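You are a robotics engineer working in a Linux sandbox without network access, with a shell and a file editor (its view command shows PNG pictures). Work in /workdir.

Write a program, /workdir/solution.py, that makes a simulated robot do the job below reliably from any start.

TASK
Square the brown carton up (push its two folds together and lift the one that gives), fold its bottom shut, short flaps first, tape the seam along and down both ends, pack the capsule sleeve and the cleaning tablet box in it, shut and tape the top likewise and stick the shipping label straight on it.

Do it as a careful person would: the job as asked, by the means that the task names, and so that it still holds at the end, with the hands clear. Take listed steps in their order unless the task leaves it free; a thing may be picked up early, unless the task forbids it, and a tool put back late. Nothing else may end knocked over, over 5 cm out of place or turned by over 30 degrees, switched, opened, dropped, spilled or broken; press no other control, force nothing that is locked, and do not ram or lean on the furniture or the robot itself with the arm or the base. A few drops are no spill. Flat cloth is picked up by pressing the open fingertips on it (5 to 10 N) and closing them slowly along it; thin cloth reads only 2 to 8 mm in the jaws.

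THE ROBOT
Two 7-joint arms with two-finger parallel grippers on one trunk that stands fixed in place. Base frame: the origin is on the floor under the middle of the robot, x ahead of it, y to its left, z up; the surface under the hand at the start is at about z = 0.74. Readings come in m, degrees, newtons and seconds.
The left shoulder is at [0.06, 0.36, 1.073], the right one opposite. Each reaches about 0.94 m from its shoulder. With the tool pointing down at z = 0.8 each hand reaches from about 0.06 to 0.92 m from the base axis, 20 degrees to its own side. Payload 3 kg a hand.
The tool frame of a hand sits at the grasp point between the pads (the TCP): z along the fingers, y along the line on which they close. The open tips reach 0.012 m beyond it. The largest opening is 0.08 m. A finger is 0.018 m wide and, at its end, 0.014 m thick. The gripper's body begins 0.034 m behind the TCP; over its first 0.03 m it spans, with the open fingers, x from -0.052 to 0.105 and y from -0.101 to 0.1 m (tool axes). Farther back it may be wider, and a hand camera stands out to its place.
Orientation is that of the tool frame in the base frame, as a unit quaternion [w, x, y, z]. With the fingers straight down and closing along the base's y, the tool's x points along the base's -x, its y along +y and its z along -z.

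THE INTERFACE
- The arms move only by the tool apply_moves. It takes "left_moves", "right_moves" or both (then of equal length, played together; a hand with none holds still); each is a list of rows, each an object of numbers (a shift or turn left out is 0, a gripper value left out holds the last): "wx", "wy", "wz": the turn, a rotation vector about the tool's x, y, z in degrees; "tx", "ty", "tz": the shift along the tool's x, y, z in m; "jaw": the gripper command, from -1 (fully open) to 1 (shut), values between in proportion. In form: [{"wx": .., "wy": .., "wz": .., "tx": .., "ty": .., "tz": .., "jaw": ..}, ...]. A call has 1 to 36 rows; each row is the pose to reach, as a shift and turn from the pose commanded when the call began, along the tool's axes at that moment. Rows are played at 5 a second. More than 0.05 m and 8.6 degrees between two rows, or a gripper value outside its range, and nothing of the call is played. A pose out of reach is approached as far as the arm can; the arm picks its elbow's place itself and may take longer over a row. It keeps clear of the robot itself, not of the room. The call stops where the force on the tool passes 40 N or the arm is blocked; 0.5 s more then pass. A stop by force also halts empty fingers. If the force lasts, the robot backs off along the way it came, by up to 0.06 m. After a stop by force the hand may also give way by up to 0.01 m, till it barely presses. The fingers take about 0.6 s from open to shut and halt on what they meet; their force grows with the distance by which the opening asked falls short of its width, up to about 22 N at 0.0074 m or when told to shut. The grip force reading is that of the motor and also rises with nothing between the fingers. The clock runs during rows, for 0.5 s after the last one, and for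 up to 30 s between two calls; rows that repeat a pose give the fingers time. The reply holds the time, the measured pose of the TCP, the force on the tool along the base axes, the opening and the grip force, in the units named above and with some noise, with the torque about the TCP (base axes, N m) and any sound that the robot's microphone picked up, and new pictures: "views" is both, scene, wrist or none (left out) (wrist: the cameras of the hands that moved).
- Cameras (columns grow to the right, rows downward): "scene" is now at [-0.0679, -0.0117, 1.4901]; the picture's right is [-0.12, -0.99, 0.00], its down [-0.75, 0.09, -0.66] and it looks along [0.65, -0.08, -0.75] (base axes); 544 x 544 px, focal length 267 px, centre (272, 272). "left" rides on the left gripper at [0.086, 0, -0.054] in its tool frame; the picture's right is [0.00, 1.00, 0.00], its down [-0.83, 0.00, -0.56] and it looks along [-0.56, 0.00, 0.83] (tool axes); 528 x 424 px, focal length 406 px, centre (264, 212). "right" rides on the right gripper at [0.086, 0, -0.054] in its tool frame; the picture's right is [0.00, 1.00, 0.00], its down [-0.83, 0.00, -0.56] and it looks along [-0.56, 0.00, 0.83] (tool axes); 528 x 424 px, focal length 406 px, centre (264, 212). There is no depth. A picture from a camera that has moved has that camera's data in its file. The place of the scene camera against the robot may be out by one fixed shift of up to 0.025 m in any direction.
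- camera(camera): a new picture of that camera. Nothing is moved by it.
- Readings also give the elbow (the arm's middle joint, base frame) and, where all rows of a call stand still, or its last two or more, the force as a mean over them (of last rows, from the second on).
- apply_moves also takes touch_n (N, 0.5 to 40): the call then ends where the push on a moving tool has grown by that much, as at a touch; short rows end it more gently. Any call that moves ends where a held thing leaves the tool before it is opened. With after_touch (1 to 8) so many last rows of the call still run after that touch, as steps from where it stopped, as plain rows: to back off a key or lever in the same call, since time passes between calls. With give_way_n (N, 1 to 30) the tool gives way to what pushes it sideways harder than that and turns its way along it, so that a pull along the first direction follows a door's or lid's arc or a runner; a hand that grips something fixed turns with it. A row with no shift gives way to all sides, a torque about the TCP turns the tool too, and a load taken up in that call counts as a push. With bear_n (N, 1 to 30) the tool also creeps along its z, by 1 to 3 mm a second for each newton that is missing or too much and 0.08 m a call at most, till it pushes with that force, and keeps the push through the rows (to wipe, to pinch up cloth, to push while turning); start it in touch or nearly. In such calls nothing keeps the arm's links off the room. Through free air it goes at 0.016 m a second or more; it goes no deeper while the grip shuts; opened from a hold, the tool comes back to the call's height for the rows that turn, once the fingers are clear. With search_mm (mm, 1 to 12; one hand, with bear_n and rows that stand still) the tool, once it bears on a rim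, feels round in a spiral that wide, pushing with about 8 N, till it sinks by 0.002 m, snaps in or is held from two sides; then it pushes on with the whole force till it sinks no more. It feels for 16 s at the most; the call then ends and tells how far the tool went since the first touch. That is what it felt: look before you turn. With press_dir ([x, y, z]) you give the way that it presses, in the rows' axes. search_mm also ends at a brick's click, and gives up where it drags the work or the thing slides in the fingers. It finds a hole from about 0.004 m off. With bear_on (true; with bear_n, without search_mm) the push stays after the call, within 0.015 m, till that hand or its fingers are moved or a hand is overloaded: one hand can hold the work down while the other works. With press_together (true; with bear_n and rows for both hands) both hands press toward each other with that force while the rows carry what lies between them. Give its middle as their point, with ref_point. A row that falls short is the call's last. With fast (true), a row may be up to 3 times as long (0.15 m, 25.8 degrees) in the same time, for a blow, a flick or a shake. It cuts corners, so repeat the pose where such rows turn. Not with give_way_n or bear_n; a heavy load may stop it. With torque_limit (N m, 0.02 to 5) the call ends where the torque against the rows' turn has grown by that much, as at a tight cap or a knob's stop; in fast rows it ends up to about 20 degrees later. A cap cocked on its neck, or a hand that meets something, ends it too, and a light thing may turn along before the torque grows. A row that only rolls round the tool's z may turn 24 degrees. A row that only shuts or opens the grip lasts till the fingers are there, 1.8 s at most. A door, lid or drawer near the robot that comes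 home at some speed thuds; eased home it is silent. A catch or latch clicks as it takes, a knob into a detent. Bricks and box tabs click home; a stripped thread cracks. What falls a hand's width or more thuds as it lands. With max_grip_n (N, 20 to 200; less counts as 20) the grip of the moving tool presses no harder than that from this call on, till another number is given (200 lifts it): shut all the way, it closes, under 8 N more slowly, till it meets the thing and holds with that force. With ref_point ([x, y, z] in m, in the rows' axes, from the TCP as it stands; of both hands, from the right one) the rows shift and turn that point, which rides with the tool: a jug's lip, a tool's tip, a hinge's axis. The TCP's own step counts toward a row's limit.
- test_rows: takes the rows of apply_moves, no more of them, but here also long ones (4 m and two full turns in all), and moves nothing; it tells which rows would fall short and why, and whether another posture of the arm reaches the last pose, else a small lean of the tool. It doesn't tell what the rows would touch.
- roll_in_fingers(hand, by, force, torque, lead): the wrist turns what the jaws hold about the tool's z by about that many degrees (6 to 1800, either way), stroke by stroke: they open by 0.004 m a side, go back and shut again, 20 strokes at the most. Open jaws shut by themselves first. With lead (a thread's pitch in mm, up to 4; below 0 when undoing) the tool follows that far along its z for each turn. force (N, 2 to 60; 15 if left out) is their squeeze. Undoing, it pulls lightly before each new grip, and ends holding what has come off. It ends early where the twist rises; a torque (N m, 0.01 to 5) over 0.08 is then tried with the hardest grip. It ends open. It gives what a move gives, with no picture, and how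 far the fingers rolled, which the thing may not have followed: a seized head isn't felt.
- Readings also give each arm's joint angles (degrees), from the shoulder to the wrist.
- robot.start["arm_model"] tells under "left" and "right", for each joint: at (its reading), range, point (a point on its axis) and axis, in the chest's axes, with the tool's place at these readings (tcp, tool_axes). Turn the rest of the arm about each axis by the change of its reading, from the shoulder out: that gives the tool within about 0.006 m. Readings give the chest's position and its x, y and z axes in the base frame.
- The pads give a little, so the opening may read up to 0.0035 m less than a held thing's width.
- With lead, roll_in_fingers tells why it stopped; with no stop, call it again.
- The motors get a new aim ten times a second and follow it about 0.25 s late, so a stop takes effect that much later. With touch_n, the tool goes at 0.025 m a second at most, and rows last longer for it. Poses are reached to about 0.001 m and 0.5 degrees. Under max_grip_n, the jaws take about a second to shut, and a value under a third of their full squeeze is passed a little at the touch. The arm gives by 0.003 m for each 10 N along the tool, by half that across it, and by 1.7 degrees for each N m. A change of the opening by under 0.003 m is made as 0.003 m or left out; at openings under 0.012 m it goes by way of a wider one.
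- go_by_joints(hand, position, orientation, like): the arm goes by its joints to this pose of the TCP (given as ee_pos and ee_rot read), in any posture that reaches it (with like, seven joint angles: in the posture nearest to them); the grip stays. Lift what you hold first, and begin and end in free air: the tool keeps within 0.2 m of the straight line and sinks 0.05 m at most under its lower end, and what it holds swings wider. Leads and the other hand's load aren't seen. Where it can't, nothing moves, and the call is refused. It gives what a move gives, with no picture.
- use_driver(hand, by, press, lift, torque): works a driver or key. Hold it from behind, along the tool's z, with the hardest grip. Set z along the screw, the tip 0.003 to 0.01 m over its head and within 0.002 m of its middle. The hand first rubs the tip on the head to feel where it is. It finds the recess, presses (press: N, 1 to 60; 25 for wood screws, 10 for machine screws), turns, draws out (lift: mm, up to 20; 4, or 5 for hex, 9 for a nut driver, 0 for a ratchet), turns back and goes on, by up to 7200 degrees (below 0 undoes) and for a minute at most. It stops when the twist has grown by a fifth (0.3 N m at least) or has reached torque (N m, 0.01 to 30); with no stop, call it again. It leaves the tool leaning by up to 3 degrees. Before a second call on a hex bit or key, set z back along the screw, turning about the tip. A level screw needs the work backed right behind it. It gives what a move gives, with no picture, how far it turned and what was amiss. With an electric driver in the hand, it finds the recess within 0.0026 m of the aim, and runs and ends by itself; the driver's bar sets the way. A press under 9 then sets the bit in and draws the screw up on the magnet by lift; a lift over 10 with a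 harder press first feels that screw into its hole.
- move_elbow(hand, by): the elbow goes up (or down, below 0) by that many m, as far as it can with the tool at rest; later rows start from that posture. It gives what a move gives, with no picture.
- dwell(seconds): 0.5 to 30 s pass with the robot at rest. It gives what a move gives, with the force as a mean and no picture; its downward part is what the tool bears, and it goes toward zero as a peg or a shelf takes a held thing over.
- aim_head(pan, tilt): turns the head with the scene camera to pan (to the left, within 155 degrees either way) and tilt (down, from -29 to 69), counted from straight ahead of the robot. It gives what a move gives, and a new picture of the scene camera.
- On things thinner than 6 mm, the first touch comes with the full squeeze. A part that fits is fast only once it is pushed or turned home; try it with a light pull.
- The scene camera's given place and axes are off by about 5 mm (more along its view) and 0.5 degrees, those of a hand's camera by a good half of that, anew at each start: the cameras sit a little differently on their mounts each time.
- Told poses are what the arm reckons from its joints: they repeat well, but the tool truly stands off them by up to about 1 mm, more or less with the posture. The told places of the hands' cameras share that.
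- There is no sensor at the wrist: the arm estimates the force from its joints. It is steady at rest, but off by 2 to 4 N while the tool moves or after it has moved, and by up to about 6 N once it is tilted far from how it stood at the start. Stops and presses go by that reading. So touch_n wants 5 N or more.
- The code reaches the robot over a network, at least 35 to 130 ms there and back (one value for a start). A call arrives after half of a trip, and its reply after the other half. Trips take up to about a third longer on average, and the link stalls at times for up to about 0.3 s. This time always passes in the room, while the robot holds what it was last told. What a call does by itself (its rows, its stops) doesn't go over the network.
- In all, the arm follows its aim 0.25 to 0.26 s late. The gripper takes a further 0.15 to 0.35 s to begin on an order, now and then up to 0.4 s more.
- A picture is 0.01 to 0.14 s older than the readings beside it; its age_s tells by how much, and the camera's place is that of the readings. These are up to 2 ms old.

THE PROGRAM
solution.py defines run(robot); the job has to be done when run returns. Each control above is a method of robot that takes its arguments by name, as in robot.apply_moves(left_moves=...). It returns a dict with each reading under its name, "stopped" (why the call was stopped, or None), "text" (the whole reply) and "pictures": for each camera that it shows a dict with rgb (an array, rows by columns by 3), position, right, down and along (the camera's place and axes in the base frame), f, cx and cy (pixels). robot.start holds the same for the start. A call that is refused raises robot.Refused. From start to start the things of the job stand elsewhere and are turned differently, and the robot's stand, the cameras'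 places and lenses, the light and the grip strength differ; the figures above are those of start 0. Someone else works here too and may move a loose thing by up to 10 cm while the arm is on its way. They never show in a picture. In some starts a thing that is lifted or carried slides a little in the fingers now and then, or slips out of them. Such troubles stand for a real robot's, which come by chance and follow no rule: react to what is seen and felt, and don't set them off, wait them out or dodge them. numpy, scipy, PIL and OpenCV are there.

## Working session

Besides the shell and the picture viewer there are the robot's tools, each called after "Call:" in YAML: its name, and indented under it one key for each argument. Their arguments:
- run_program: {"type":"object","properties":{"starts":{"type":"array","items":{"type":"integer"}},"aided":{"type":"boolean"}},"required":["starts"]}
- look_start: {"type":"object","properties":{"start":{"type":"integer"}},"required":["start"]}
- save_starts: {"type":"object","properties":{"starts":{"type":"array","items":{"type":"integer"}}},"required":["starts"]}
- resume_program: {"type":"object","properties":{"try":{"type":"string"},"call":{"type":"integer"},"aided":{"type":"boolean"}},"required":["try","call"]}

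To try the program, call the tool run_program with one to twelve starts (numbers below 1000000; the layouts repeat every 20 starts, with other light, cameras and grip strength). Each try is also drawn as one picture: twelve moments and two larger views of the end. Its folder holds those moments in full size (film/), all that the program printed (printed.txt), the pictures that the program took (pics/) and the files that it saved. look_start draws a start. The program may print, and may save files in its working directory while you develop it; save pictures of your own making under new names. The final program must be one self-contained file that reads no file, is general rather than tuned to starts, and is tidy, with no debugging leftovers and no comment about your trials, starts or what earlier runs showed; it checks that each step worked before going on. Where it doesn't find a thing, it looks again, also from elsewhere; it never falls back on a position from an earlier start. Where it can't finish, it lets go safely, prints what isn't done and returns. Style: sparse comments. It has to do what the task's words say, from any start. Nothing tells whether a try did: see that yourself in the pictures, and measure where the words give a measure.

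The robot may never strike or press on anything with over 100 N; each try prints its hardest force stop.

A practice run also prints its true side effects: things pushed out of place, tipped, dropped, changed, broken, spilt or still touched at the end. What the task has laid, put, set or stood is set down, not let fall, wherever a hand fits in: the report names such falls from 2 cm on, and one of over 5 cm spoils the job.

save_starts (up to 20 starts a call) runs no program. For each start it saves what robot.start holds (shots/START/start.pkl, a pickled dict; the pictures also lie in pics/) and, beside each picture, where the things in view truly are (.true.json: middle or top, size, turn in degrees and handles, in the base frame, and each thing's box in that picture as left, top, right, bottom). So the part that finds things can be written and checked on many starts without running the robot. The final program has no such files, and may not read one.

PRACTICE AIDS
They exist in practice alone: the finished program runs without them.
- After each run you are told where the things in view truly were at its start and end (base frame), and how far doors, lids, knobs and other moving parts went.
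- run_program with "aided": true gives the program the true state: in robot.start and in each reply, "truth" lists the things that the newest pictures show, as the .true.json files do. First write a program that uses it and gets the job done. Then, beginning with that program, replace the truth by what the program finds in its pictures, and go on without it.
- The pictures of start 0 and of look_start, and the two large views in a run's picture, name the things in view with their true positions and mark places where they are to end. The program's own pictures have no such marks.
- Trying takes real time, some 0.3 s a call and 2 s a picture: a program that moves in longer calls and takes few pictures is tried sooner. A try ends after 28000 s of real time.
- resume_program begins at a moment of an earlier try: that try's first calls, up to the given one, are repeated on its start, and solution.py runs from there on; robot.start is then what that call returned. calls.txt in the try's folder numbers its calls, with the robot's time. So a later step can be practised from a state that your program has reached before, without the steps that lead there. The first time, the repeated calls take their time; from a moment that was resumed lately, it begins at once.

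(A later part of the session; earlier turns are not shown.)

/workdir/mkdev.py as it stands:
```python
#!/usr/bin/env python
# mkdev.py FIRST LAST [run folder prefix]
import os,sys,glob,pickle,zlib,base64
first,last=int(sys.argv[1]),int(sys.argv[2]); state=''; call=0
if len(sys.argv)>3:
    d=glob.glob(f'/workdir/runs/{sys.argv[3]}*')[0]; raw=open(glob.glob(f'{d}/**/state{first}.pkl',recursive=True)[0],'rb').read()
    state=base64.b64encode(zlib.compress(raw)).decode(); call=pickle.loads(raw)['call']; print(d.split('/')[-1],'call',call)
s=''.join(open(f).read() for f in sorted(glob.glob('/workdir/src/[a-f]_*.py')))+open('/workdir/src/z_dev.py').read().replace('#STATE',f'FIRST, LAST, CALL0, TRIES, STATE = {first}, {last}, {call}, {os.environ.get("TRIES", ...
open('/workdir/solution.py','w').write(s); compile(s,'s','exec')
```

```bash
cd /workdir && cat src/e_plan.py src/g_run.py src/z_dev.py
```

```text
HAND_POINTS = np.vstack([block((-0.022, 0.022), np.linspace(-0.1, 0.1, 7), (-0.036, -0.07, -0.11)),
                         block((0.05, 0.08, 0.108), (-0.013, 0.013), (-0.05, -0.082)),
                         block([-0.052], (-0.016, 0.016), (-0.043, -0.08)), disc(0, 0, 0.05, (-0.15, -0.22))[::3]])
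CARRY = 0.12
CORNER, CELL, CELLS = V(0.15, -0.75, TABLE), 0.01, (80, 140, 32)
GRID = CORNER + CELL * np.moveaxis(np.indices(CELLS), 0, -1)
BODIES = {GUN: [block((-0.06, 0.09), (-0.012, 0.015), (TABLE, TABLE + 0.045)), disc(0.13, 0.026, 0.054, (TABLE, TABLE + 0.058)),
                block((0.17, 0.247), (-0.045, -0.005), (TABLE, TABLE + 0.058))],
          LABEL: feeder_shape(), CARTON: flat_shape(), **{name: goods_shape(name) for name in SIZE}}


def hand_points(poses, gap=0.0):
    points = np.vstack([HAND_POINTS, block((-0.009, 0.009), (-gap / 2 - 0.014, gap / 2 + 0.014), (0.012, -0.015))])
    return np.vstack([p + points @ r.T for p, r in poses])


def filled(corners, step=0.04):
    low, high = corners.min(0), corners.max(0)
    return block(*(np.linspace(a, b, int((b - a) / step) + 2) for a, b in zip(low, high)))


def solid(parts, place):
    taken = np.zeros(CELLS, bool)
    for part in parts:
        outline, foot = np.int32(16 * (placed(part, place) - CORNER)[:, 1::-1] / CELL), np.zeros(CELLS[:2], np.uint8)
        cv2.fillConvexPoly(foot, cv2.convexHull(outline), 1, shift=4)
        taken |= (foot[..., None] > 0) & (GRID[..., 2] < part[:, 2].max() + CELL / 2)
    return taken


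def traced(points):
    taken, cells = np.zeros(CELLS, bool), np.int32(np.round((points - CORNER) / CELL))
    taken[tuple(cells[np.all((cells >= 0) & (cells < CELLS), axis=1)].T)] = True
    return taken


class Room:
    """Tells how far points keep from the cells that are taken."""

    def __init__(self, *taken):
        taken = np.any(taken, axis=0)
        self.distance = CELL * (ndimage.distance_transform_edt(~taken) - ndimage.distance_transform_edt(taken))

    def clearance(self, points):
        return ndimage.map_coordinates(self.distance, ((points - CORNER) / CELL).T, order=1, mode="nearest").min()


def clutter(views, places):
    """The cells taken by things that are not part of the job. These are taken to rise backward from their foot."""
    ground, bare, covered = GRID[:, :, 0], np.zeros(CELLS[:2], bool), np.zeros(CELLS[:2], bool)
    for view in views:
        known = np.any([view.draw(BODIES[name], place) for name, place in places.items()], axis=0)
        in_sight = (cv2.dilate(np.uint8(known), np.ones((15, 15))) == 0) & view.over_table
        bare |= view.sample(view.table * view.over_table, ground) > 0.5
        covered |= view.sample(in_sight, ground) > 0.99
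    covered = ndimage.binary_closing(ndimage.binary_opening(covered & ~bare, np.ones((2, 2))), np.ones((1, 19))) & ~bare
    height = np.zeros(CELLS[:2])
    for i in range(1, CELLS[0]):
        height[i] = covered[i] * np.clip(height[i - 1] + 1.9 * CELL, 0.025, 0.27)
    return covered[..., None] & (GRID[..., 2] - TABLE <= height[..., None])


def lying_place(bench):
    return V(bench[0] + 0.025, bench[1], 0)


def flip_sweep(flip):
    """The points that the hands and the carton take up in a quarter turn, for several shares of it."""
    before, after = flip[:2]
    body = filled(block((-0.121, 0.121), (-HALF[1], HALF[1]), (-0.07, 0.07)), 0.07)
    if before != LYING:
        body = body[body[:, 0] > -0.07] @ rot(Y, 90).T
    elif after == UPRIGHT:
        body = body[body[:, 0] < 0.07]
    sweep = {}
    for k in (0, 0.3, 0.7, 1):
        poses = [flip_pose(h, flip, k, 0.01 * (0 < k < 1), out) for h in HANDS for out in ([0] if 0 < k < 1 else (0, 0.022))]
        height = TABLE + (before - TABLE) * np.cos(k * np.pi / 2) + (after - TABLE) * np.sin(k * np.pi / 2)
        sweep[k] = np.vstack([hand_points(poses), body @ rot(Y, 90 * k).T + height * Z])
    return sweep


GUN_POINTS = np.vstack([filled(part, 0.03) for part in BODIES[GUN][::2]] + [BODIES[GUN][1]])
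FLAT_POINTS = filled(block((-0.121, 0.121), (-0.17, 0.17), [TABLE + 0.005]))
SQUARING_SWEEP = np.vstack([hand_points([square_pose(h, a, -0.012 * (a < 5)) for a in (2, 20, 45, 70, 105)], 0.046 * (h == R)) for h in HANDS])
FLIP_SWEEPS = [flip_sweep(flip) for flip in FLIPS]
BENCH_SWEEPS = [
    FLIP_SWEEPS[0][1],
    hand_points([short_pose(UPRIGHT, h, a, 0.015 * (a == 0)) for h in HANDS for a in (0, 60, 100, 139)], 0.08),
    hand_points([long_pose(UPRIGHT, h, a) for h in HANDS for a in (-80, -10, 30, 92)], 0.06),
    hand_points([spread_pose(UPRIGHT, h, a) for h in HANDS for a in (60, 115)], 0.06),
    hand_points([hold_pose(UPRIGHT, y, 0) for y in (-0.053, 0.04)] + [gun_pose(UPRIGHT, 0.138, -0.045)]),
    filled(block((-0.03, 0.03), (0.1, 0.18), (UPRIGHT - 0.01, UPRIGHT + 0.05)))]
OPEN_CARTON = [block((-0.14, 0.14), (-HALF[1], HALF[1]), (TABLE, UPRIGHT + 0.09)),
               block((-HALF[0], HALF[0]), (-0.11, 0.11), (TABLE, UPRIGHT + 0.12))]


def turning_sweeps(number, start, end):
    return [placed(points, part_way(start, end, k)) for k, points in FLIP_SWEEPS[number].items()]


def bench_sweeps(bench):
    lying = lying_place(bench)
    return [*(placed(points, bench) for points in BENCH_SWEEPS), *turning_sweeps(1, bench, lying), *turning_sweeps(2, lying, bench)]


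def opening_sweeps(start, flat, bench):
    slide = [placed(FLAT_POINTS, part_way(start, flat, k)) for k in (0.5, 0.75, 1)] * bool(np.any(start != flat))
    return [placed(SQUARING_SWEEP, flat), *turning_sweeps(0, flat, bench)[:-1], *slide]


def lack(room, points, wanted=0.025):
    return max(0.0, wanted - room.clearance(points))


def crowding(room, sweeps):
    return 40 * sum(lack(room, points) ** 2 for points in sweeps)


def choose_bench(fixed, goods, edge):
    """Where the carton stands to be shut: the right arm must reach behind its left end, and not be folded up."""
    def cost(bench):
        x, y, yaw = bench
        sweeps = bench_sweeps(bench)
        stretch = max(0, x - 0.43 + 0.7 * (y + 0.085))
        return (crowding(fixed, sweeps) + 0.1 * lack(goods, np.vstack(sweeps)) + 0.6 * stretch + 0.3 * max(0, 0.43 - x)
                + max(0, edge + 0.095 - x) + 0.0004 * abs(yaw + 2) + 0.02 * abs(y + 0.1))

    return min(block(np.arange(0.42, 0.47, 0.005), np.arange(-0.17, -0.045, 0.01), (-8, -5, -2, 1, 4)), key=cost)


def choose_flat(fixed, goods, edge, start, bench):
    """Where the flat carton is squared up: where it lies, if there is room and the elbows allow it."""
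    def cost(flat):
        x, y, yaw = flat
        sweeps = opening_sweeps(start, flat, bench)
        folded = max(0, 0.405 + 0.0045 * abs(yaw - 2 + 40 * min(0, y)) - x)
        overhang = max(0, edge + 0.085 + 0.0017 * abs(yaw) - x)
        moved = 0.003 * np.any(flat != start) + 0.02 * np.linalg.norm((flat - start) * (1, 1, 0.002))
        return (crowding(fixed, sweeps) + 0.1 * lack(goods, np.vstack(sweeps), 0.015) + 2 * folded + 2 * overhang
                + 0.3 * max(0, y - 0.04) + 0.01 * max(0, abs(yaw) - 20) + max(0, x - 0.51) + moved)

    rough = sorted([start, *block(np.arange(0.4, 0.505, 0.015), np.arange(-0.18, 0.07, 0.015), range(-15, 21, 5))], key=cost)
    return max((climb(lambda flat: -cost(flat), flat, (0.007, 0.007, 2), 2) for flat in rough[:8]), key=lambda result: result[1])[0]


def grasp_points(name, lean=28, roll=0):
    pose = grasp_pose(name, lean, roll)
    return hand_points([pose, shifted(pose, 0.05 * Z)], SIZE[name][1] + 0.022)


Way = collections.namedtuple("Way", "cramped hand end lean roll onward goal")


def grasps(name, place, room, leans=(28,)):
    """The ways to take a thing, the roomiest first. `end` is its place as seen from the end that is held."""
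    ways = []
    for h, end, lean, roll in itertools.product(HANDS, (place, place + V(0, 0, 180)), leans, (0, 14, -14)):
        cramped = 2 * lack(room, placed(grasp_points(name, lean, roll), end), 0.02) + 0.02 * max(0, SIDE[h] * (MIDDLE - end[1]))
        ways.append(Way(cramped + 0.0005 * abs(roll) + 0.00005 * abs(lean), h, end, lean, roll, [], None))
    return sorted(ways, key=lambda way: way.cramped)


def bearing(h, place):
    """How far a thing is from a shoulder, and by how much it is turned from pointing at it."""
    dx, dy = 0.06 - place[0], 0.36 * SIDE[h] - place[1]
    return np.hypot(dx, dy), wrap(place[2] - np.degrees(np.arctan2(dy, dx)))


def carried(h, a, b, k):
    """The place of a thing on its way from a to b, turning the way round that the wrist can go."""
    place = part_way(a, b, k)
    place[2] += part_way(bearing(h, a)[1], bearing(h, b)[1], k) - bearing(h, place)[1]
    return place


def packings(name, start, room, carton):
    for way in grasps(name, start, room):
        goals = {heading: carton + V(0, 0, 90 * heading) for heading in (-1, 1)}
        for heading, goal in sorted(goals.items(), key=lambda item: abs(bearing(way.hand, item[1])[1])):
            over = [levelled(on(carried(way.hand, way.end, goal, k), grasp_pose(name))) for k in (0, 0.5)]
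            inside = [on(carton, pack_pose(1 if name == SLEEVE else -1, heading, z)) for z in (1.03, 0.87, 0.817)]
            yield way._replace(onward=over + inside)


def parkings(name, start, now, later, swept, edge):
    """Ways to set a thing down clear of the carton's path, where it can be taken again."""
    body, hand, upright = filled(BODIES[name][0], 0.03), grasp_points(name), grasp_points(name, 0)
    ways, takes = [], grasps(name, start, now, (0, 14, -14, 28))
    for h in HANDS:
        spots = []
        for place in block(np.arange(0.28, 0.72, 0.02), MIDDLE + SIDE[h] * np.arange(-0.1, 0.51, 0.02), range(-180, 180, 30)):
            (reach, turn), points = bearing(h, place), placed(body, place)
            stretch = reach + 0.17 * np.cos(np.radians(turn))
            if reach > 0.28 and stretch < 0.73 and abs(turn) < 95 and points[:, 0].min() > edge + 0.015 and now.clearance(points) > 0.01:
                cramped = 2 * lack(swept, points, 0.03) + lack(now, points) + lack(later, placed(hand, place), 0.03)
                spots.append((cramped + lack(now, placed(upright, place), 0.02) + 0.03 * max(0, reach - 0.55), place))
        for (cost, place), way in itertools.product(sorted(spots, key=lambda spot: spot[0])[:100], takes):
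            if way.hand == h:
                effort = np.linalg.norm(wrap(place - way.end) * (0.005, 0.005, 3e-5))
                ways.append(way._replace(cramped=way.cramped + cost + effort, goal=place))
    for way in sorted(ways, key=lambda way: way.cramped):
        places, load = [carried(way.hand, way.end, way.goal, k) for k in steps(0, 1, 0.125)], np.vstack([grasp_points(name, way.lean), body])
        if min(now.clearance(placed(load + CARRY * Z, place)) for place in places) > 0.015 and now.clearance(placed(load, way.goal)) > 0.008:
            *over, pose = [on(place, grasp_pose(name, way.lean)) for place in (*places[1::2], way.goal)]
            yield way._replace(onward=[*(shifted(p, CARRY * Z) for p in over), pose, levelled(pose)])


def taking_poses(name, way):
    return on(way.end, grasp_pose(name, way.lean, way.roll)), shifted(on(way.end, grasp_pose(name, way.lean)), CARRY * Z)


def first_in_reach(name, ways, arms):
    tried = collections.Counter()
    for way in ways:
        kind, arm = (way.hand, way.end[2], way.lean, way.roll), arms[way.hand]
        pose, lifted = taking_poses(name, way)
        if not tried[kind] and arm.posture([levelled(pose), pose, lifted])[1] < 4:
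            tried[kind] = 99
        tried[kind] += 1
        if tried[kind] < 4 and arm.posture([levelled(pose), pose, lifted, *way.onward])[1] > 4:
            return way


def choose_peeling(label, carton, room, arms, blocked):
    """The hand that takes the label, its swing and its pitch."""
    def rating(way):
        h, swing, pitch = way
        peel = peel_poses(h, swing, label, pitch)
        margin = min(arms[h].posture(poses)[1] for poses in ([levelled(peel[0]), *peel], lay_poses(h, swing, carton)))
        by_other_arm = swing == 0 and bearing(OTHER[h], peel[0][0] - 0.25 * peel[0][1][:, 2])[0] < 0.25
        cramped = lack(room, hand_points(peel[1:3] + peel[-3:-2], 0.045), 0.02)
        return min(margin, 15) - 0.1 * swing - 15 * by_other_arm - 1500 * cramped - 50 * (way in blocked)

    return max(((h, *angles) for h in (R, L) for angles in ((0, 45), (25, 58))), key=rating)


def run(robot):
    job = Job(robot)
    plan, done = job.steps(), 0
    try:
        while done < len(plan) and job.carry_out(plan[max(0, done - 1)], plan[done]):
            done += 1
    finally:
        job.withdraw()
        print("Not done: " + "; ".join(step.what for step in plan[done:]) if done < len(plan) else "The job is done.")
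import base64, pickle, sys, traceback, zlib
np.set_printoptions(precision=3, suppress=True, linewidth=200)
#STATE
LOG = open("log.txt", "w", buffering=1)
VERBOSE = FIRST > 0


def log(*a, loud=False):
    print(*a, file=LOG)
    if loud or VERBOSE:
        print(*a)


WATCH = {"capsule sleeve": "cap", "cleaning tablet box": "tab", "red tape gun": "gun", "label feeder": "feeder", "brown carton": "carton"}


class Spy:
    def __init__(self, robot):
        self.r, self.start, self.Refused, self.n, self.T, self.t = robot, robot.start, robot.Refused, CALL0, {}, 0
        self.last, self.seen, self.inhand = robot.start, {}, {}

    def watch(self, reply):
        for t in reply.get("truth", []):
            n = WATCH.get(t["name"])
            if n is None:
                continue
            c = V(*t["centre"])
            poses = {}
            for h in HANDS:
                w, x, y, z = self.last[h + "_ee_rot"]
                poses[h] = V(*self.last[h + "_ee_pos"]), Rotation.from_quat([x, y, z, w]).as_matrix()
            h = min(HANDS, key=lambda h: np.linalg.norm(poses[h][0] - c))
            d = np.linalg.norm(poses[h][0] - c)
            holder = [k for k, v in self.job.held.items() if v[0][:3] == n or v[0] == GUN and n == "gun"]
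            if holder:
                rel = poses[holder[0]][1].T @ (c - poses[holder[0]][0])
                if n in self.inhand and np.linalg.norm(rel - self.inhand[n]) > 0.004:
                    log("  SLID", self.n, n, (1000 * self.inhand[n]).round(), (1000 * rel).round(), t["yaw"], t.get("tilt"), loud=np.linalg.norm(rel - self.inhand[n]) > 0.008 and not (n != 'gun' and poses[holder[0]][0][2] < 0.83 and self.t > 400))
                    self.inhand[n] = rel
                self.inhand.setdefault(n, rel)
            else:
                if n in self.seen and n not in self.inhand and np.linalg.norm(c - self.seen[n][0]) > 0.015 and (n != "carton" or min(d, self.seen[n][1]) > 0.19):
                    log("  MOVED", n, "calls", self.seen[n][2], self.n, "t%.0f" % self.t, self.seen[n][0], c, "tcp %.2f>%.2f" % (self.seen[n][1], d), loud=n != "carton" or self.n - self.seen[n][2] < 3)
                self.inhand.pop(n, None)
            self.seen[n] = c, d, self.n

    def __getattr__(self, name):
        def call(**kw):
            before = self.last
            try:
                reply = getattr(self.r, name)(**kw)
            except self.Refused as e:
                log("  ! refused", name, kw.get("hand"), str(e)[:150], loud=name != "go_by_joints")
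                raise
            self.n += 1
            self.t = reply.get("time_s", self.t)
            if "time_s" in reply:
                self.last = reply
            for line in reply["text"].split("\n"):
                if "short" in line or "leant" in line or ("heard" in line and "rip" not in line and "snap" not in line) or "stopped in" in line:
                    log("  !", self.n, line[:200 if "short" in line else 100], loud="as much as was asked" not in line)
            if name == "go_by_joints":
                h = kw["hand"]
                arm, q0, q1 = self.job.bot.arms[h], *(np.radians(r[h + "_joint angles"]) for r in (before, reply))
                poses = [arm.forward(q0 + (q1 - q0) * k)[:2] for k in np.linspace(0, 1, 15)]
                tops = np.array([p - r[:, 2] * d for p, r in poses for d in (0.21, 0.255)])
                lamp = np.maximum(1.39 - tops[:, 2], 0.57 - 0.47 * (tops[:, 2] - 1.39) - tops[:, 0])[tops[:, 1] > -0.25]
                print("  J", self.n, h[0], *np.degrees(q0).round().astype(int), ">", *np.degrees(q1).round().astype(int), "low %.2f lamp %.2f" % (hand_points(poses)[:, 2].min(), lamp.min(initial=1) - 0.05), file=LOG)
            self.T = {t["name"].replace("brown carton ", ""): t for t in reply.get("truth", [])} or self.T
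            self.watch(reply)
            return reply
        return call


def true_place(T, name):
    if name in SIZE:
        t = T.get("capsule sleeve" if name == SLEEVE else "cleaning tablet box")
        return t and V(*t["centre"][:2], t["yaw"])
    if name == LABEL:
        t = T.get("shipping label")
        return t and V(*t["centre"][:2], t["yaw"] + 90)
    if name == GUN:
        t = T.get("red tape gun")
        return t and V(*t["handles"][0][:2], t["yaw"])
    w = T.get("back wall")
    if w and w["now"] > 170:
        a = wrap(np.degrees(np.arctan2(w["axis"][1], w["axis"][0])), 180)
        return V(*(V(*w["centre"]) + rot(Z, a) @ V(0, 0.07, 0))[:2], a)
    for a, c, turn in (("left", "right", 0), ("back", "front", 90)):
        for end in ("bottom", "top"):
            if f"{a} {end} flap" in T and f"{c} {end} flap" in T:
                p, q = (np.array(T[f"{n} {end} flap"]["pivot"]) for n in (a, c))
                if abs(p[2] - q[2]) < 0.02 and p[2] > 0.825:
                    return V(*(p + q)[:2] / 2, np.degrees(np.arctan2(*(p - q)[1::-1])) - 90 + turn)
    if w and abs(w["axis"][2]) < 0.3:
        return V(*w["centre"][:2], np.degrees(np.arctan2(w["axis"][1], w["axis"][0])))


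def short(v):
    if isinstance(v, (np.ndarray, tuple, list)):
        v = np.asarray(v, float)
        return str(v.round().astype(int) if abs(v).max() > 1.2 and not isinstance(v, tuple) else v.round(3)).replace("  ", " ")
    return "%.4f" % v if isinstance(v, (float, np.floating)) else str(v)[:40]


def note(self, tag, *a):
    T = self.robot.T
    if tag in SHAPES:
        p = true_place(T, tag)
        err = "?" if p is None else "%.0f %.0f %.1f" % (*(a[0] - [*p, *a[0][3:]])[:2] * 1000, wrap(a[0][2] - p[2], 180))
        fl = " ".join(f"{n[0]}{n.split()[1][0]}{t['now']:.0f}" for n, t in sorted(T.items()) if "now" in t and n[0] in "bl") if tag == CARTON else ""
        log(" ", tag[:3], "%.3f %.3f" % tuple(a[0][:2]), a[0][2:].round(1), "m%.2f" % a[1], "err", err, fl, loud=a[1] < 0.65)
    elif tag == "peek":
        out = []
        for h in HANDS:
            v = View(self.picture(h), self.lenses[h], self.edge, self.bot.gap(h))
            if a[0]:
                f, m = v.fit(CARTON, lambda: a[0], [self.places[CARTON]], (0.006, 0.006, 3), 4, whole=False)
                out += [short((f - self.places[CARTON]) * (1000, 1000, 1)), "%.2f" % m]
        log("  peek", self.robot.n, *out)
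    elif tag == "trouble":
        log("  TROUBLE c%d" % self.robot.n, [f.name for f in traceback.extract_tb(sys.exc_info()[2])][1:], loud=True)
        log([(self.bot.pose(h)[0], self.bot.last[h + "_joint angles"]) for h in HANDS])
        self.picture("scene")
    else:
        log(" ", tag, *map(short, a))


Job.note = note


def run(robot):
    spy = Spy(robot)
    state = pickle.loads(zlib.decompress(base64.b64decode(STATE))) if STATE else None
    if state:
        spy.start = {**robot.start, **state["start"]}
    job = spy.job = Job(spy)
    if state:
        job.__dict__.update(state["job"])
        job.bot.aim = state["aim"]
        job.__dict__.pop("gun_rest", None)
        job.shapes = job.shapes or {CARTON: box_shape(UPRIGHT if FIRST > 8 else UPSIDE_DOWN, 85, 48)}
        job.seen = type("Blind", (), {"holds": lambda *a: False})()
        for c in HANDS:
            d = state["lenses"][c]
            job.lenses[c].__dict__.update(d if isinstance(d, dict) else {"tint": d[0], "shift": d[1]})

    def save(k):
        pickle.dump({"call": spy.n, "start": {n: spy.start[n] for n in ("arm_model", "chest position")}, "aim": job.bot.aim,
                     "lenses": {c: l.__dict__ for c, l in job.lenses.items()},
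                     "job": {n: v for n, v in job.__dict__.items() if n not in ("robot", "bot", "lenses", "seen")}}, open(f"state{k}.pkl", "wb"))

    plan = job.steps()
    for k in range(FIRST, min(LAST, len(plan))):
        save(k)
        log(k, plan[k].what[:24], "t%.0f c%d" % (spy.t, spy.n))
        if not job.carry_out(plan[max(0, k - 1)], plan[k]):
            log("GAVE UP", k, loud=True)
            break
        if k == 1:
            log("  edge %.3f" % job.edge, "bench", job.bench, "flat", job.choose_flat(*SIZE))
    else:
        save(k + 1)
        log("END", k + 1, loud=True)
    if LAST >= len(plan):
        job.withdraw()
```

```bash
cd /workdir && sed -n 1,260p src/f_job.py
```

```text
SHAPES = {CARTON: flat_shape, GUN: gun_shape, LABEL: label_shape,
          SLEEVE: partial(goods_shape, SLEEVE), TABLETS: partial(goods_shape, TABLETS)}
Load = collections.namedtuple("Load", "name least_gap place way_back like", defaults=[None])
Step = collections.namedtuple("Step", "what do check ready", defaults=[lambda: None, None])


class Job:
    def __init__(self, robot):
        self.robot, self.bot = robot, Bot(robot)
        self.lenses = {camera: Lens() for camera in HANDS}
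        self.places, self.shapes, self.edge, self.clutter, self.bench = {}, {}, 0.0, None, None
        self.held, self.blocked, self.doubted = {}, set(), np.zeros(3)
        self.seen, self.strips, self.peeling = None, [], None
        self.gun_load, self.gun_retreat, self.gun_shift = None, [], 0.0

    def picture(self, camera):
        return self.robot.camera(camera=camera)["pictures"][camera]

    def view(self, camera):
        self.seen = View(self.picture(camera), self.lenses[camera], self.edge, self.bot.gap(camera))
        return self.seen

    def home(self, hands=(R, L)):
        for h in hands:
            if np.linalg.norm(self.bot.aim[h][0] - HOME[h][0]) > 0.01:
                self.bot.enter({h: [HOME[h]]})

    def alone(self, h, poses, gap):
        self.home([OTHER[h]])
        self.bot.enter({h: poses}, {h: gap})

    def look(self, h, target, distance, lean=20):
        h = OTHER[h] if h in self.held else h
        self.alone(h, [view_pose(h, target, distance, lean)], 0.08)
        return self.view(h)

    def search(self, name, shape, views):
        """Looks for a thing in these views and, while it isn't found, from other places."""
        lookouts = [(L, V(0.5, 0.0, TABLE)), (R, V(0.5, -0.4, TABLE)), (L, V(0.5, 0.3, TABLE)), (R, V(0.65, -0.1, TABLE))]
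        while True:
            match, place = max((view.search(name, shape) for view in views), key=lambda result: result[0])
            if match > 0.5:
                return place
            if not lookouts:
                raise Failed(f"the {name} wasn't found")
            views = [self.look(*lookouts.pop(0), 0.42)]

    def locate(self, name, shape=None, extras=((),), near=None):
        """A close look at a thing. Gives its place, then the shape's arguments, for which extras holds guesses."""
        shape, place = shape or SHAPES[name], self.places[name] if near is None else near
        for lean in (20, 20, 30, 12):
            corners = placed(np.vstack(shape(*extras[0])), place)
            middle, span = (corners.max(0) + corners.min(0)) / 2, np.ptp(corners, axis=0)
            view = self.look(L if place[1] > (-0.2 if place[0] < 0.55 else -0.03) else R, middle, 0.25 + 0.5 * span[2] + 0.3 * span[1], lean)
            fitted, match = view.fit(name, shape, [(*place, *extra) for extra in extras], (0.016, 0.016, 6, *[16] * len(extras[0])))
            self.note(name, fitted, match)
            if match > 0.65 and np.linalg.norm(fitted[:2] - place[:2]) < 0.04:
                self.places[name], self.shapes[name] = fitted[:3], shape(*fitted[3:])
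                return fitted
            place = fitted[:3] if match > 0.65 else self.search(name, partial(shape, *extras[0]), [view])
        raise Failed(f"the {name} doesn't look as it should")

    def confirm(self, name, h, slack=(0.014, 0.014, 10)):
        """A last look from right beside a thing. A place that was looked at anew after a doubt is trusted."""
        place = self.places[name]
        fitted, match = self.view(h).fit(name, lambda: self.shapes[name], [place], (0.006, 0.006, 3), 4, whole=False)
        self.note("confirm", name[:3], (fitted - place) * (1000, 1000, 1), match)
        if (match < 0.5 or np.any(abs(fitted - place) > slack)) and np.any(abs(self.doubted - place) > slack):
            self.doubted = place
            raise Failed(f"the {name} seems to have been moved")

    def note(self, *a):
        pass

    def see_tube(self, far=0.121):
        if abs(self.locate(CARTON, lambda lean: tube_shape(lean, far), [(0,)])[3]) > 12:
            raise Failed("the carton isn't square")

    def see_flaps(self, z, short, long, goods=(), slack=22):
        """Checks the standing carton, and puts it back on its spot if it has strayed."""
        find = partial(self.locate, CARTON, partial(box_shape, z), [(short, long), (0, 0), (85, 0), (85, 50), (85, -65)])
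        *place, short_is, long_is = find()
        if (short_is > 12) != (short > 12) or abs(long_is - long) > slack:
            raise Failed("the flaps don't stand as they should")
        if np.any(abs(place - self.bench) > (0.016, 0.016, 6)):
            self.flip((z, z, 0.035 * Z, 0))
            find()
        for name in goods:
            if not self.seen.holds(name, self.places[CARTON]):
                raise Failed(f"the {name} isn't in the carton")

    def see_tape(self, z):
        self.see_flaps(z, 90, 90)
        place = self.places[CARTON]
        self.bot.enter({h: [on(place, end_view(h, z))] for h in HANDS})
        contrast = [self.view(h).tape_contrast(place, SIDE[h], z + HALF[2] - 0.033) for h in HANDS]
        self.note("tails", tuple(contrast))
        if min(contrast) < 0.14 and self.strips.count(z) < 3:
            raise Failed("the tape doesn't run down both ends")

    def room(self, *names, extra=()):
        return Room(self.clutter, *extra, *(solid(BODIES[name], self.places[name]) for name in names))

    def both(self, place, pose, values):
        self.bot.play({h: [on(place, pose(h, v)) for v in values] for h in HANDS})

    def survey(self):
        self.bot.enter({h: [LOOKOUT[h]] for h in HANDS}, {h: 0.08 for h in HANDS})
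        pictures = {h: [self.picture(h)] for h in HANDS}
        self.bot.move_all({h: [rolled(LOOKOUT[h], -SIDE[h] * a) for a in (15, 30, 45)] for h in HANDS})
        for h in HANDS:
            self.lenses[h].calibrate(pictures[h] + [self.picture(h)], self.bot.gap(h))
        starts = sum((View(pictures[h][0], self.lenses[h]).table_starts() for h in HANDS), [])
        if len(starts) < 5:
            raise Failed("the table's edge wasn't found")
        self.edge = float(np.percentile(starts, 25))
        views = [View(pictures[h][0], self.lenses[h], self.edge) for h in HANDS]
        self.places = {name: self.search(name, shape, views) for name, shape in SHAPES.items()}
        self.clutter = clutter(views, self.places)

    def choose_flat(self, *fixed):
        return choose_flat(self.room(GUN, LABEL, *fixed), self.room(*SIZE), self.edge, self.places[CARTON], self.bench)

    def plan_path(self):
        """Chooses the carton's spot. Gives the points that it and the hands pass on the way there, and at work there."""
        self.bench = choose_bench(self.room(GUN, LABEL), self.room(*SIZE), self.edge)
        return opening_sweeps(self.places[CARTON], self.choose_flat(), self.bench) + bench_sweeps(self.bench)

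    def make_room(self):
        """Sets things aside if they lie in the carton's path, or could not be taken once it stands."""
        sweeps, gun, room = self.plan_path(), self.places[GUN], self.room(CARTON, *SIZE)
        shifts = [x - gun[0] for x in (0.48, 0.46, 0.44) if x > gun[0] + 0.05 and room.clearance(placed(GUN_POINTS, (x, *gun[1:]))) > 0.012]
        if self.gun_load or shifts and not self.gun_shift and crowding(self.room(GUN, LABEL), sweeps) > 0.02:
            self.locate(GUN)
            self.take_gun(*shifts[:1])
            self.put_gun_down()
            sweeps = self.plan_path()
        passed = np.vstack([*sweeps, placed(hand_points([GUN_GRASP], 0.05), self.places[GUN])])
        for name, others in ((TABLETS, ()), (SLEEVE, (TABLETS,))):
            later = self.room(GUN, LABEL, *others, extra=[solid(OPEN_CARTON, self.bench)])
            now = self.room(*(other for other in self.places if other != name))
            in_the_way = Room(solid(BODIES[name], self.places[name])).clearance(passed) < 0.014
            way = None if in_the_way else first_in_reach(name, packings(name, self.places[name], later, self.bench), self.bot.arms)
            if way is None or way.roll or way.cramped > 0.02:
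                way = self.take_goods(name, parkings(name, self.locate(name), now, later, Room(traced(passed)), self.edge))
                self.set_down(way.hand, way.goal, *way.onward[:-1])

    def check_held(self, h):
        name, least_gap, *_ = self.held[h]
        if self.bot.gap(h) < least_gap or "left the tool" in str(self.bot.last["stopped"]):
            del self.held[h]
            self.places[name] = V(*self.bot.pose(h)[0][:2], self.places[name][2])
            raise Failed(f"the {name} slipped out")

    def set_down(self, h, place, *poses):
        *over, pose = poses
        self.bot.move(h, *over, shifted(pose, 0.05 * Z), shifted(pose, 0.025 * Z))
        self.check_held(h)
        self.bot.creep(h, pose, touch_n=10)
        self.check_held(h)
        self.bot.jaws(h, self.bot.gap(h) + 0.024)
        self.places[self.held.pop(h).name], self.gun_load = place, None
        self.bot.move(h, shifted(pose, 0.05 * Z), over[-1])

    def take_goods(self, name, ways):
        way = first_in_reach(name, (way for way in ways if (way.hand, way.lean, way.roll) not in self.blocked), self.bot.arms)
        if way is None:
            raise Failed(f"the {name} is out of reach")
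        bot, h, (pose, lifted) = self.bot, way.hand, taking_poses(name, way)
        self.note("take", h, str(way.end.round(2)), way.lean, way.roll, way.cramped, "" if way.goal is None else str(way.goal.round(2)))
        self.alone(h, [shifted(pose, 0.07 * Z), pose, lifted, *way.onward], SIZE[name][1] + 0.022)
        self.confirm(name, h)
        self.blocked.add((h, way.lean, way.roll))
        bot.lower(h, pose)
        self.blocked.clear()
        for width in SIZE[name][1:]:
            bot.jaws(h, width - 0.005)
            if bot.gap(h) > width - 0.003:
                break
        self.held[h] = Load(name, width - 0.0035, way.end, (lifted, pose))
        self.note("grip", bot.gap(h), bot.last[h + "_finger_force"])
        bot.move(h, shifted(pose, 0.02 * Z), lifted)
        self.check_held(h)
        return way

    def slide_carton(self):
        for height in (0.0085, 0.0075, 0.007, 0.0065):
            start = self.locate(CARTON)
            flat = self.choose_flat(*SIZE)
            if np.linalg.norm((flat - start) * (1, 1, 0.003)) < 0.012:
                return
            h = L if start[1] + flat[1] > -0.1 else R
            over, press = (touch(V(0, 0, TABLE + z), down(), -Z, 0.08) for z in (0.03, height))
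            self.alone(h, [on(start, over), on(flat, press)], 0.08)
            self.confirm(CARTON, h)
            self.bot.creep(h, on(start, press), touch_n=20)
            self.bot.play({h: path(self.bot.aim[h], [on(flat, press)], 0.008, 2)})
            self.bot.move(h, on(flat, over), raised(on(flat, over), 0.95))
            self.places[CARTON] = flat
        self.locate(CARTON)

    def square(self):
        self.slide_carton()
        bot, place = self.bot, self.places[CARTON]
        K = axes(place)[1]
        outside = {h: shifted(on(place, square_pose(h, 2)), K @ Y * SIDE[h] * 0.012) for h in HANDS}
        bot.enter({h: [shifted(outside[h], 0.012 * Z), *(on(place, square_pose(h, a)) for a in (45, 90))] for h in (R, L)}, {L: 0.0, R: 0.046})
        self.confirm(CARTON, L, (0.05, 0.015, 6))
        bot.creep(L, shifted(outside[L], 0.003 * Z), step=0.002)
        bot.creep(L, shifted(outside[L], -0.005 * Z), step=0.0005, touch_n=6)
        error = np.clip(bot.pose(L)[0][2] + 0.0015 - outside[L][0][2], -0.002, 0.003) * Z

        def pose(h, a, press=0.003):
            return shifted(square_pose(h, a, push, press), error * (h == L))

        bot.move_all({L: [shifted(outside[L], error)], R: [outside[R]]}, step=0.005)
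        push, rest = 0.0, bot.force(R)
        bot.creep(L, on(place, pose(L, 2)))
        for push in steps(-0.003, 0.03, 0.003):
            bot.creep(R, on(place, pose(R, 2)))
            if (rest - bot.force(R)) @ K @ Y > 18:
                break
        else:
            raise Failed("the fingers missed the folds")
        self.note("push", error[2], push, rest - bot.force(R))
        self.both(place, pose, steps(2, 131, 4))
        bot.dwell(25)
        bot.play({R: [on(place, pose(R, a, 0.001)) for a in steps(131, 94.5, 4)]})
        bot.creep(R, shifted(bot.aim[R], K @ V(0, -0.012, 0.008)), step=0.002)
        bot.move_all({h: [shifted(bot.aim[h], K @ V(0, SIDE[h] * 0.03, 0.1))] for h in HANDS})
        self.places[CARTON] = place + (*K[:2, 1] * 0.01, 0)

    def flip(self, flip):
        start, end = self.places[CARTON], lying_place(self.bench) if flip[1] == LYING else self.bench

        def pose(h, k, lift=0.0, out=-0.002):
            return on(part_way(start, end, k), flip_pose(h, flip, k, lift, out))

        def play(values):
            self.bot.play({h: [pose(h, *v) for v in values] for h in HANDS})

        self.bot.enter({h: [pose(h, 0, 0.08, 0.045), pose(h, 0), pose(h, 0.3, 0.015), pose(h, 0.6, 0.015), pose(h, 1)] for h in (R, L)},
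                       {h: 0.0 for h in HANDS})
        self.confirm(CARTON, L)
        self.bot.move_all({h: [pose(h, 0, 0, 0.0185)] for h in HANDS})
        play([(0, 0, out) for out in (0.0125, 0.0075, 0.0035, 0.0015, 0, -0.002, -0.002)])
        play([(0, lift) for lift in (0.002, 0.006, 0.011, 0.015)] + [(k * k * (3 - 2 * k), 0.015) for k in steps(0, 1, 1 / 25)]
             + [(1, lift) for lift in (0.011, 0.007, 0.004, 0.002, 0.0005, 0)])
        play([(1, 0, out) for out in (0.0005, 0.0035, 0.0115, 0.0215)] + [(1, up, 0.0215 + up / 4) for up in steps(0, 0.16, 0.04)])
        self.places[CARTON] = V(*end)

    def bend(self, pose, angles, gap, seconds, away, hover=0.015):
        """Both hands bend two opposite flaps together, so that the carton stays put, and hold them till the creases set."""
        bot, place, (start, limit, back) = self.bot, self.places[CARTON], angles
        bot.enter({h: [on(place, shifted(pose(h, start, hover), 0.03 * Z)), *(on(place, pose(h, a)) for a in (start, 10, 90, limit))]
                   for h in (R, L)}, {h: gap for h in HANDS})
        self.confirm(CARTON, L)
        bot.move_all({h: [on(place, pose(h, start, hover))] for h in HANDS}, step=0.015)
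        self.both(place, lambda h, off: pose(h, start, off), hover * V(0.66, 0.33, 0.13, 0))
        self.both(place, pose, [*steps(start, -10, 4)] * (start < -10) + [*steps(max(start, -10), 40, 2.8), *steps(40, limit, 4.5)])
```

```bash
cd /workdir && sed -n 260,500p src/f_job.py; ./mkdev.py 0 16
```

```text
        self.both(place, pose, [*steps(start, -10, 4)] * (start < -10) + [*steps(max(start, -10), 40, 2.8), *steps(40, limit, 4.5)])
        bot.dwell(seconds)
        self.both(place, pose, steps(limit, back, 5))
        bot.move_all({h: [shifted(bot.aim[h], axes(place)[1] @ (away * (SIDE[h], SIDE[h], 1)))] for h in HANDS})

    def fold_short_flaps(self, z):
        self.bend(partial(short_pose, z), (0, 152 if z == UPSIDE_DOWN else 139, 65), 0.08, 25, V(0, 0.05, 0.13))

    def fold_long_flaps(self, z):
        self.bend(partial(long_pose, z), (0 if z == UPSIDE_DOWN else -75, 92, 30), 0.06, 20, V(-0.03, 0, 0.1))

    def spread_flaps(self):
        self.bend(partial(spread_pose, UPRIGHT), (0, 115, 45), 0.06, 3, 0.1 * Z, 0.008)

    def gun_way(self, place):
        """The poses down to the gun, and the posture that they need if it lies close to the shoulder."""
        pose = on(place, GUN_GRASP)
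        way = [shifted(pose, V(max(0.04, 0.49 - pose[0][0]), 0, 0.24)), shifted(pose, 0.05 * Z), pose]
        return way, ELBOW_OUT if self.bot.arms[R].posture(way)[1] < 9 else None

    def take_gun(self, shift=0.0):
        """Picks the gun up. It is to be put down again this far ahead of where it lay."""
        bot, ((high, above, pose), like) = self.bot, self.gun_way(self.places[GUN])
        bot.enter({R: [high, above, pose]}, {R: 0.05}, like)
        bot.move(R, above)
        self.confirm(GUN, R)
        bot.lower(R, pose)
        bot.jaws(R, 0.0)
        if self.gun_load is None:
            self.gun_shift += shift
            place = self.places[GUN] + shift * X
            way, like = self.gun_way(place)
            self.gun_load = Load(GUN, 0.015, place, way[::2], like)
        self.held[R] = self.gun_load
        bot.move(R, above, high)
        self.check_held(R)

    def put_gun_down(self):
        if self.gun_load.like:
            self.bot.enter({R: self.gun_load.way_back}, like=self.gun_load.like)
        self.set_down(R, self.gun_load.place, *self.gun_load.way_back)

    def tape(self, z):
        """The left hand holds the flaps down; the gun rolls up the left end, along the seam and down the right end."""
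        bot, place, end, slid = self.bot, self.places[CARTON], HALF[1], 0.0

        def holding(along, *ups):
            return [on(place, hold_pose(z, along, up)) for up in ups]

        def roll(points):
            bot.heard = ""
            bot.play({R: [on(place, gun_pose(z, *point, slid=slid)) for point in points]})
            self.note("roll", bot.force(R), bot.heard)
            self.check_held(R)
            return bot.heard

        self.locate(GUN)
        self.home([R])
        bot.enter({L: holding(-0.053, 0.13, 0)}, like=WRIST_CLEAR)
        self.confirm(CARTON, L)
        bot.move(L, *holding(-0.053, 0.055), gap=0.08)
        bot.creep(L, *holding(-0.053, 0.02))
        bot.creep(L, *holding(-0.053, -0.004), gap=0.06)
        self.note("hold", bot.last["left_joint angles"], bot.force(L), bot.last["right_finger_force"])
        self.take_gun(-self.gun_shift * (z == UPRIGHT))
        detour = [on(place, pose) for pose in gun_detour(z)]
        bot.move(R, *detour)
        self.gun_retreat = detour[-2::-1]
        self.note("gun", bot.last["right_joint angles"], bot.last["right_finger_force"])
        press = np.interp(bot.last["right_finger_force"], (24, 40), (0.005, 0.002)) + 0.003 * self.strips.count(z)
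        for deep in press + V(0, 0.003, 0.006):
            if "rip" in roll([(end + out - deep, -0.045) for out in steps(0.03, 0, 0.003)]
                             + [(end - deep, up) for up in steps(-0.045, -0.02, 0.004)]):
                break
            roll([(end + 0.03, -0.02), (end + 0.03, -0.045)])
        else:
            raise Failed("the tape didn't take")
        roll([(end + np.interp(up, (0, 0.015), (0, 0.005)) - deep, up) for up in steps(-0.02, 0.027, 0.004)]
             + [(end - s - deep, 0.027) for s in (0, 0.005, 0.01)] + [(end - 0.01 - deep, 0.025)])
        rest = bot.force(R)[2]
        for up in steps(0.025, 0, 0.0015):
            bot.play({R: [on(place, gun_pose(z, end - 0.01 - deep, up))]})
            if bot.force(R)[2] > rest + 7:
                slid = up - 0.012
                break
        self.note("slid", slid, bot.force(R)[2] - rest)
        if "rip" not in roll([(end - s, 0.0095) for s in steps(0.01 + deep, 0.05, 0.003)]):
            raise Failed("the tape didn't take")
        bot.creep(L, *holding(-0.053, 0.02), step=0.005)
        bot.move(L, on(place, shifted(hold_pose(z, -0.05, 0.04), -0.11 * X)))
        self.gun_retreat = [on(place, gun_pose(z, -end - 0.13, 0.05, -110))]
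        roll([(end - s, 0.0095, np.interp(s, (0.05, 0.19), (-85, -130))) for s in steps(0.05, 0.2, 0.006)])
        bot.move(L, *holding(0.04, 0.04, 0.008))
        bot.creep(L, *holding(0.04, -0.003))
        roll([(-end - out, 0.0095, -130) for out in steps(-0.007, 0.024, 0.004)]
             + [(-end - 0.024, 0.0095 - 0.0145 * k, -130 - 30 * k) for k in steps(0, 1, 0.15)]
             + [(-end - out, -0.005, -160) for out in steps(0.024, 0.004 - press / 2, 0.003)])
        roll([(-end - 0.004 + press / 2, up, -160) for up in steps(-0.005, -0.042, 0.004)])
        if "snap" not in roll([(-end - out, -0.042, np.interp(out, (0.02, 0.06), (-160, -141))) for out in steps(0.004, 0.13, 0.008)]):
            raise Failed("the tape wasn't cut")
        self.strips.append(z)
        bot.move_all({R: self.gun_retreat, L: holding(0.04, 0.1)})
        self.gun_retreat = []
        self.put_gun_down()

    def pack(self, name, others):
        bot, place = self.bot, self.places[CARTON]
        if self.seen.holds(name, place):
            return
        room = self.room(GUN, LABEL, *others, extra=[solid(OPEN_CARTON, place)])
        way = self.take_goods(name, packings(name, self.locate(name), room, place))
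        h, (*over, inside) = way.hand, way.onward
        bot.move(h, *over)
        self.check_held(h)
        bot.lower(h, inside, 0.015)
        bot.jaws(h, self.held.pop(h).least_gap + 0.0095)
        bot.move(h, shifted(bot.aim[h], 0.03 * Z), raised(bot.aim[h], 1.0), step=0.025)

    def take_label(self):
        bot, label, place = self.bot, self.locate(LABEL), self.places[CARTON]
        room = self.room(GUN, extra=[solid(box_shape(UPRIGHT), place)])
        h, swing, pitch = self.peeling = choose_peeling(label, place, room, bot.arms, self.blocked)
        self.note("peel", *self.peeling)
        _, before, *bent, peeled, lifted = poses = peel_poses(h, swing, label, pitch)
        self.blocked.add(self.peeling)
        bot.enter({L: [ASIDE]} if h == R else {R: [HOME[R]]})
        bot.enter({h: poses}, {h: 0.045})
        self.blocked.clear()
        self.confirm(LABEL, h)
        bot.move(h, before)
        bot.move(h, bent[0], step=0.01)
        bot.play({h: bent + bent[-1:] * 5}, {h: [*np.linspace(0.045, 0.014, len(bent))] + [0.0] * 5})
        self.held[h] = Load(LABEL, -1, label, (lifted, bent[-1]))
        bot.creep(h, peeled)
        bot.move(h, lifted, step=0.012)

    def stick_label(self):
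        if not self.held:
            self.take_label()
        bot, place, (h, swing, _) = self.bot, self.places[CARTON], self.peeling
        *laying, free, away = poses = lay_poses(h, swing, place)
        other = OTHER[h]

        def dab(along, *ups):
            return [on(place, dab_pose(other, along, up)) for up in ups]

        bot.enter({h: poses})
        bot.enter({other: dab(0.11, 0.12) + dab(0.035, 0) + dab(-0.05, 0)}, {other: 0.03})
        bot.creep(h, *laying)
        bot.move(other, *dab(0.02, 0.02))
        bot.creep(other, *dab(0.02, -0.004))
        del self.held[h]
        bot.jaws(h, 0.012)
        bot.creep(h, free, step=0.002)
        bot.move(h, away)
        self.home([h])
        for along in (0.02, 0.047, 0.0, -0.02, -0.047):
            bot.creep(other, *dab(along, 0.006, -0.004, -0.004, 0.006))
        bot.move(other, raised(bot.aim[other], 1.0))

    def see_label(self):
        place = self.places[CARTON]
        goal = V(*placed(LABEL_ACROSS * X, place)[:2], place[2] + 90)
        off = self.locate(LABEL, partial(label_shape, UPRIGHT + HALF[2]), near=goal) - goal
        if np.linalg.norm(off[:2]) > 0.03 or abs(wrap(off[2], 180)) > 8:
            raise Failed("the label isn't straight on the carton")

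    def withdraw(self, keep=None):
        """Lifts the hands off the work, puts back what they hold, and takes them home."""
        bot, retreat, self.gun_retreat = self.bot, self.gun_retreat, []
        calmly = partial(contextlib.suppress, Failed, self.robot.Refused)
        bot.sync(*HANDS)
        for h in list(self.held):
            with calmly():
                self.check_held(h)
        if retreat:
            with calmly():
                bot.move(R, shifted(bot.aim[R], 0.02 * Z), *retreat, step=0.02)
        for h in sorted(HANDS, key=lambda h: -bot.aim[h][0][2]):
            back = shifted(bot.aim[h], 0.02 * Z - 0.015 * bot.aim[h][1][:, 2])
            if back[0][2] < 1.03:
                with calmly():
                    bot.move(h, back, levelled(back), step=0.02)
        for h in sorted(HANDS, key=lambda h: h not in self.held):
            with calmly():
                if h in self.held and self.held[h].name != keep:
                    *_, place, way_back, like = self.held[h]
                    bot.enter({h: way_back}, like=like)
                    self.set_down(h, place, *way_back)
            with calmly():
                self.home([h])

    def steps(self):
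        flaps, bottom, top = partial(partial, self.see_flaps), UPSIDE_DOWN, UPRIGHT
        return [Step("look the table over", self.survey),
                Step("make room", self.make_room),
                Step("square the carton up", self.square, self.see_tube),
                Step("stand it bottom up", partial(self.flip, FLIPS[0]), flaps(bottom, 0, 0)),
                Step("fold the bottom's short flaps", partial(self.fold_short_flaps, bottom), flaps(bottom, 85, 0)),
                Step("fold the bottom's long flaps", partial(self.fold_long_flaps, bottom), flaps(bottom, 85, 52)),
                Step("tape the bottom", partial(self.tape, bottom), partial(self.see_tape, bottom), flaps(bottom, 85, 65, slack=35)),
                Step("lay the carton on its side", partial(self.flip, FLIPS[1]), partial(self.see_tube, HALF[2])),
                Step("stand it upright", partial(self.flip, FLIPS[2]), flaps(top, 0, 0)),
                Step("spread the top's long flaps", self.spread_flaps, flaps(top, 0, -65)),
                Step("pack the capsule sleeve", partial(self.pack, SLEEVE, [TABLETS]), flaps(top, 0, -65, [SLEEVE])),
                Step("pack the tablet box", partial(self.pack, TABLETS, []), flaps(top, 0, -65, SIZE)),
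                Step("fold the top's short flaps", partial(self.fold_short_flaps, top), flaps(top, 85, -65)),
                Step("fold the top's long flaps", partial(self.fold_long_flaps, top), flaps(top, 85, 48)),
                Step("tape the top", partial(self.tape, top), partial(self.see_tape, top), flaps(top, 85, 65, slack=35)),
                Step("stick the label on", self.stick_label, self.see_label)]

    def carry_out(self, before, step):
        """Does a step. After a trouble it looks whether the step before still stands, else whether this one came off."""
        for attempt in range(5):
            try:
                if attempt and not self.passes(step.ready or before.check):
                    step.check()
                    return True
                step.do()
                step.check()
                return True
            except (Failed, self.robot.Refused) as trouble:
                print(f"Trouble in the step '{step.what}': {trouble}")
                self.note("trouble")
                self.withdraw(keep=LABEL)
        return False

    def passes(self, check):
        with contextlib.suppress(Failed):
            check()
            return True
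        return False
```

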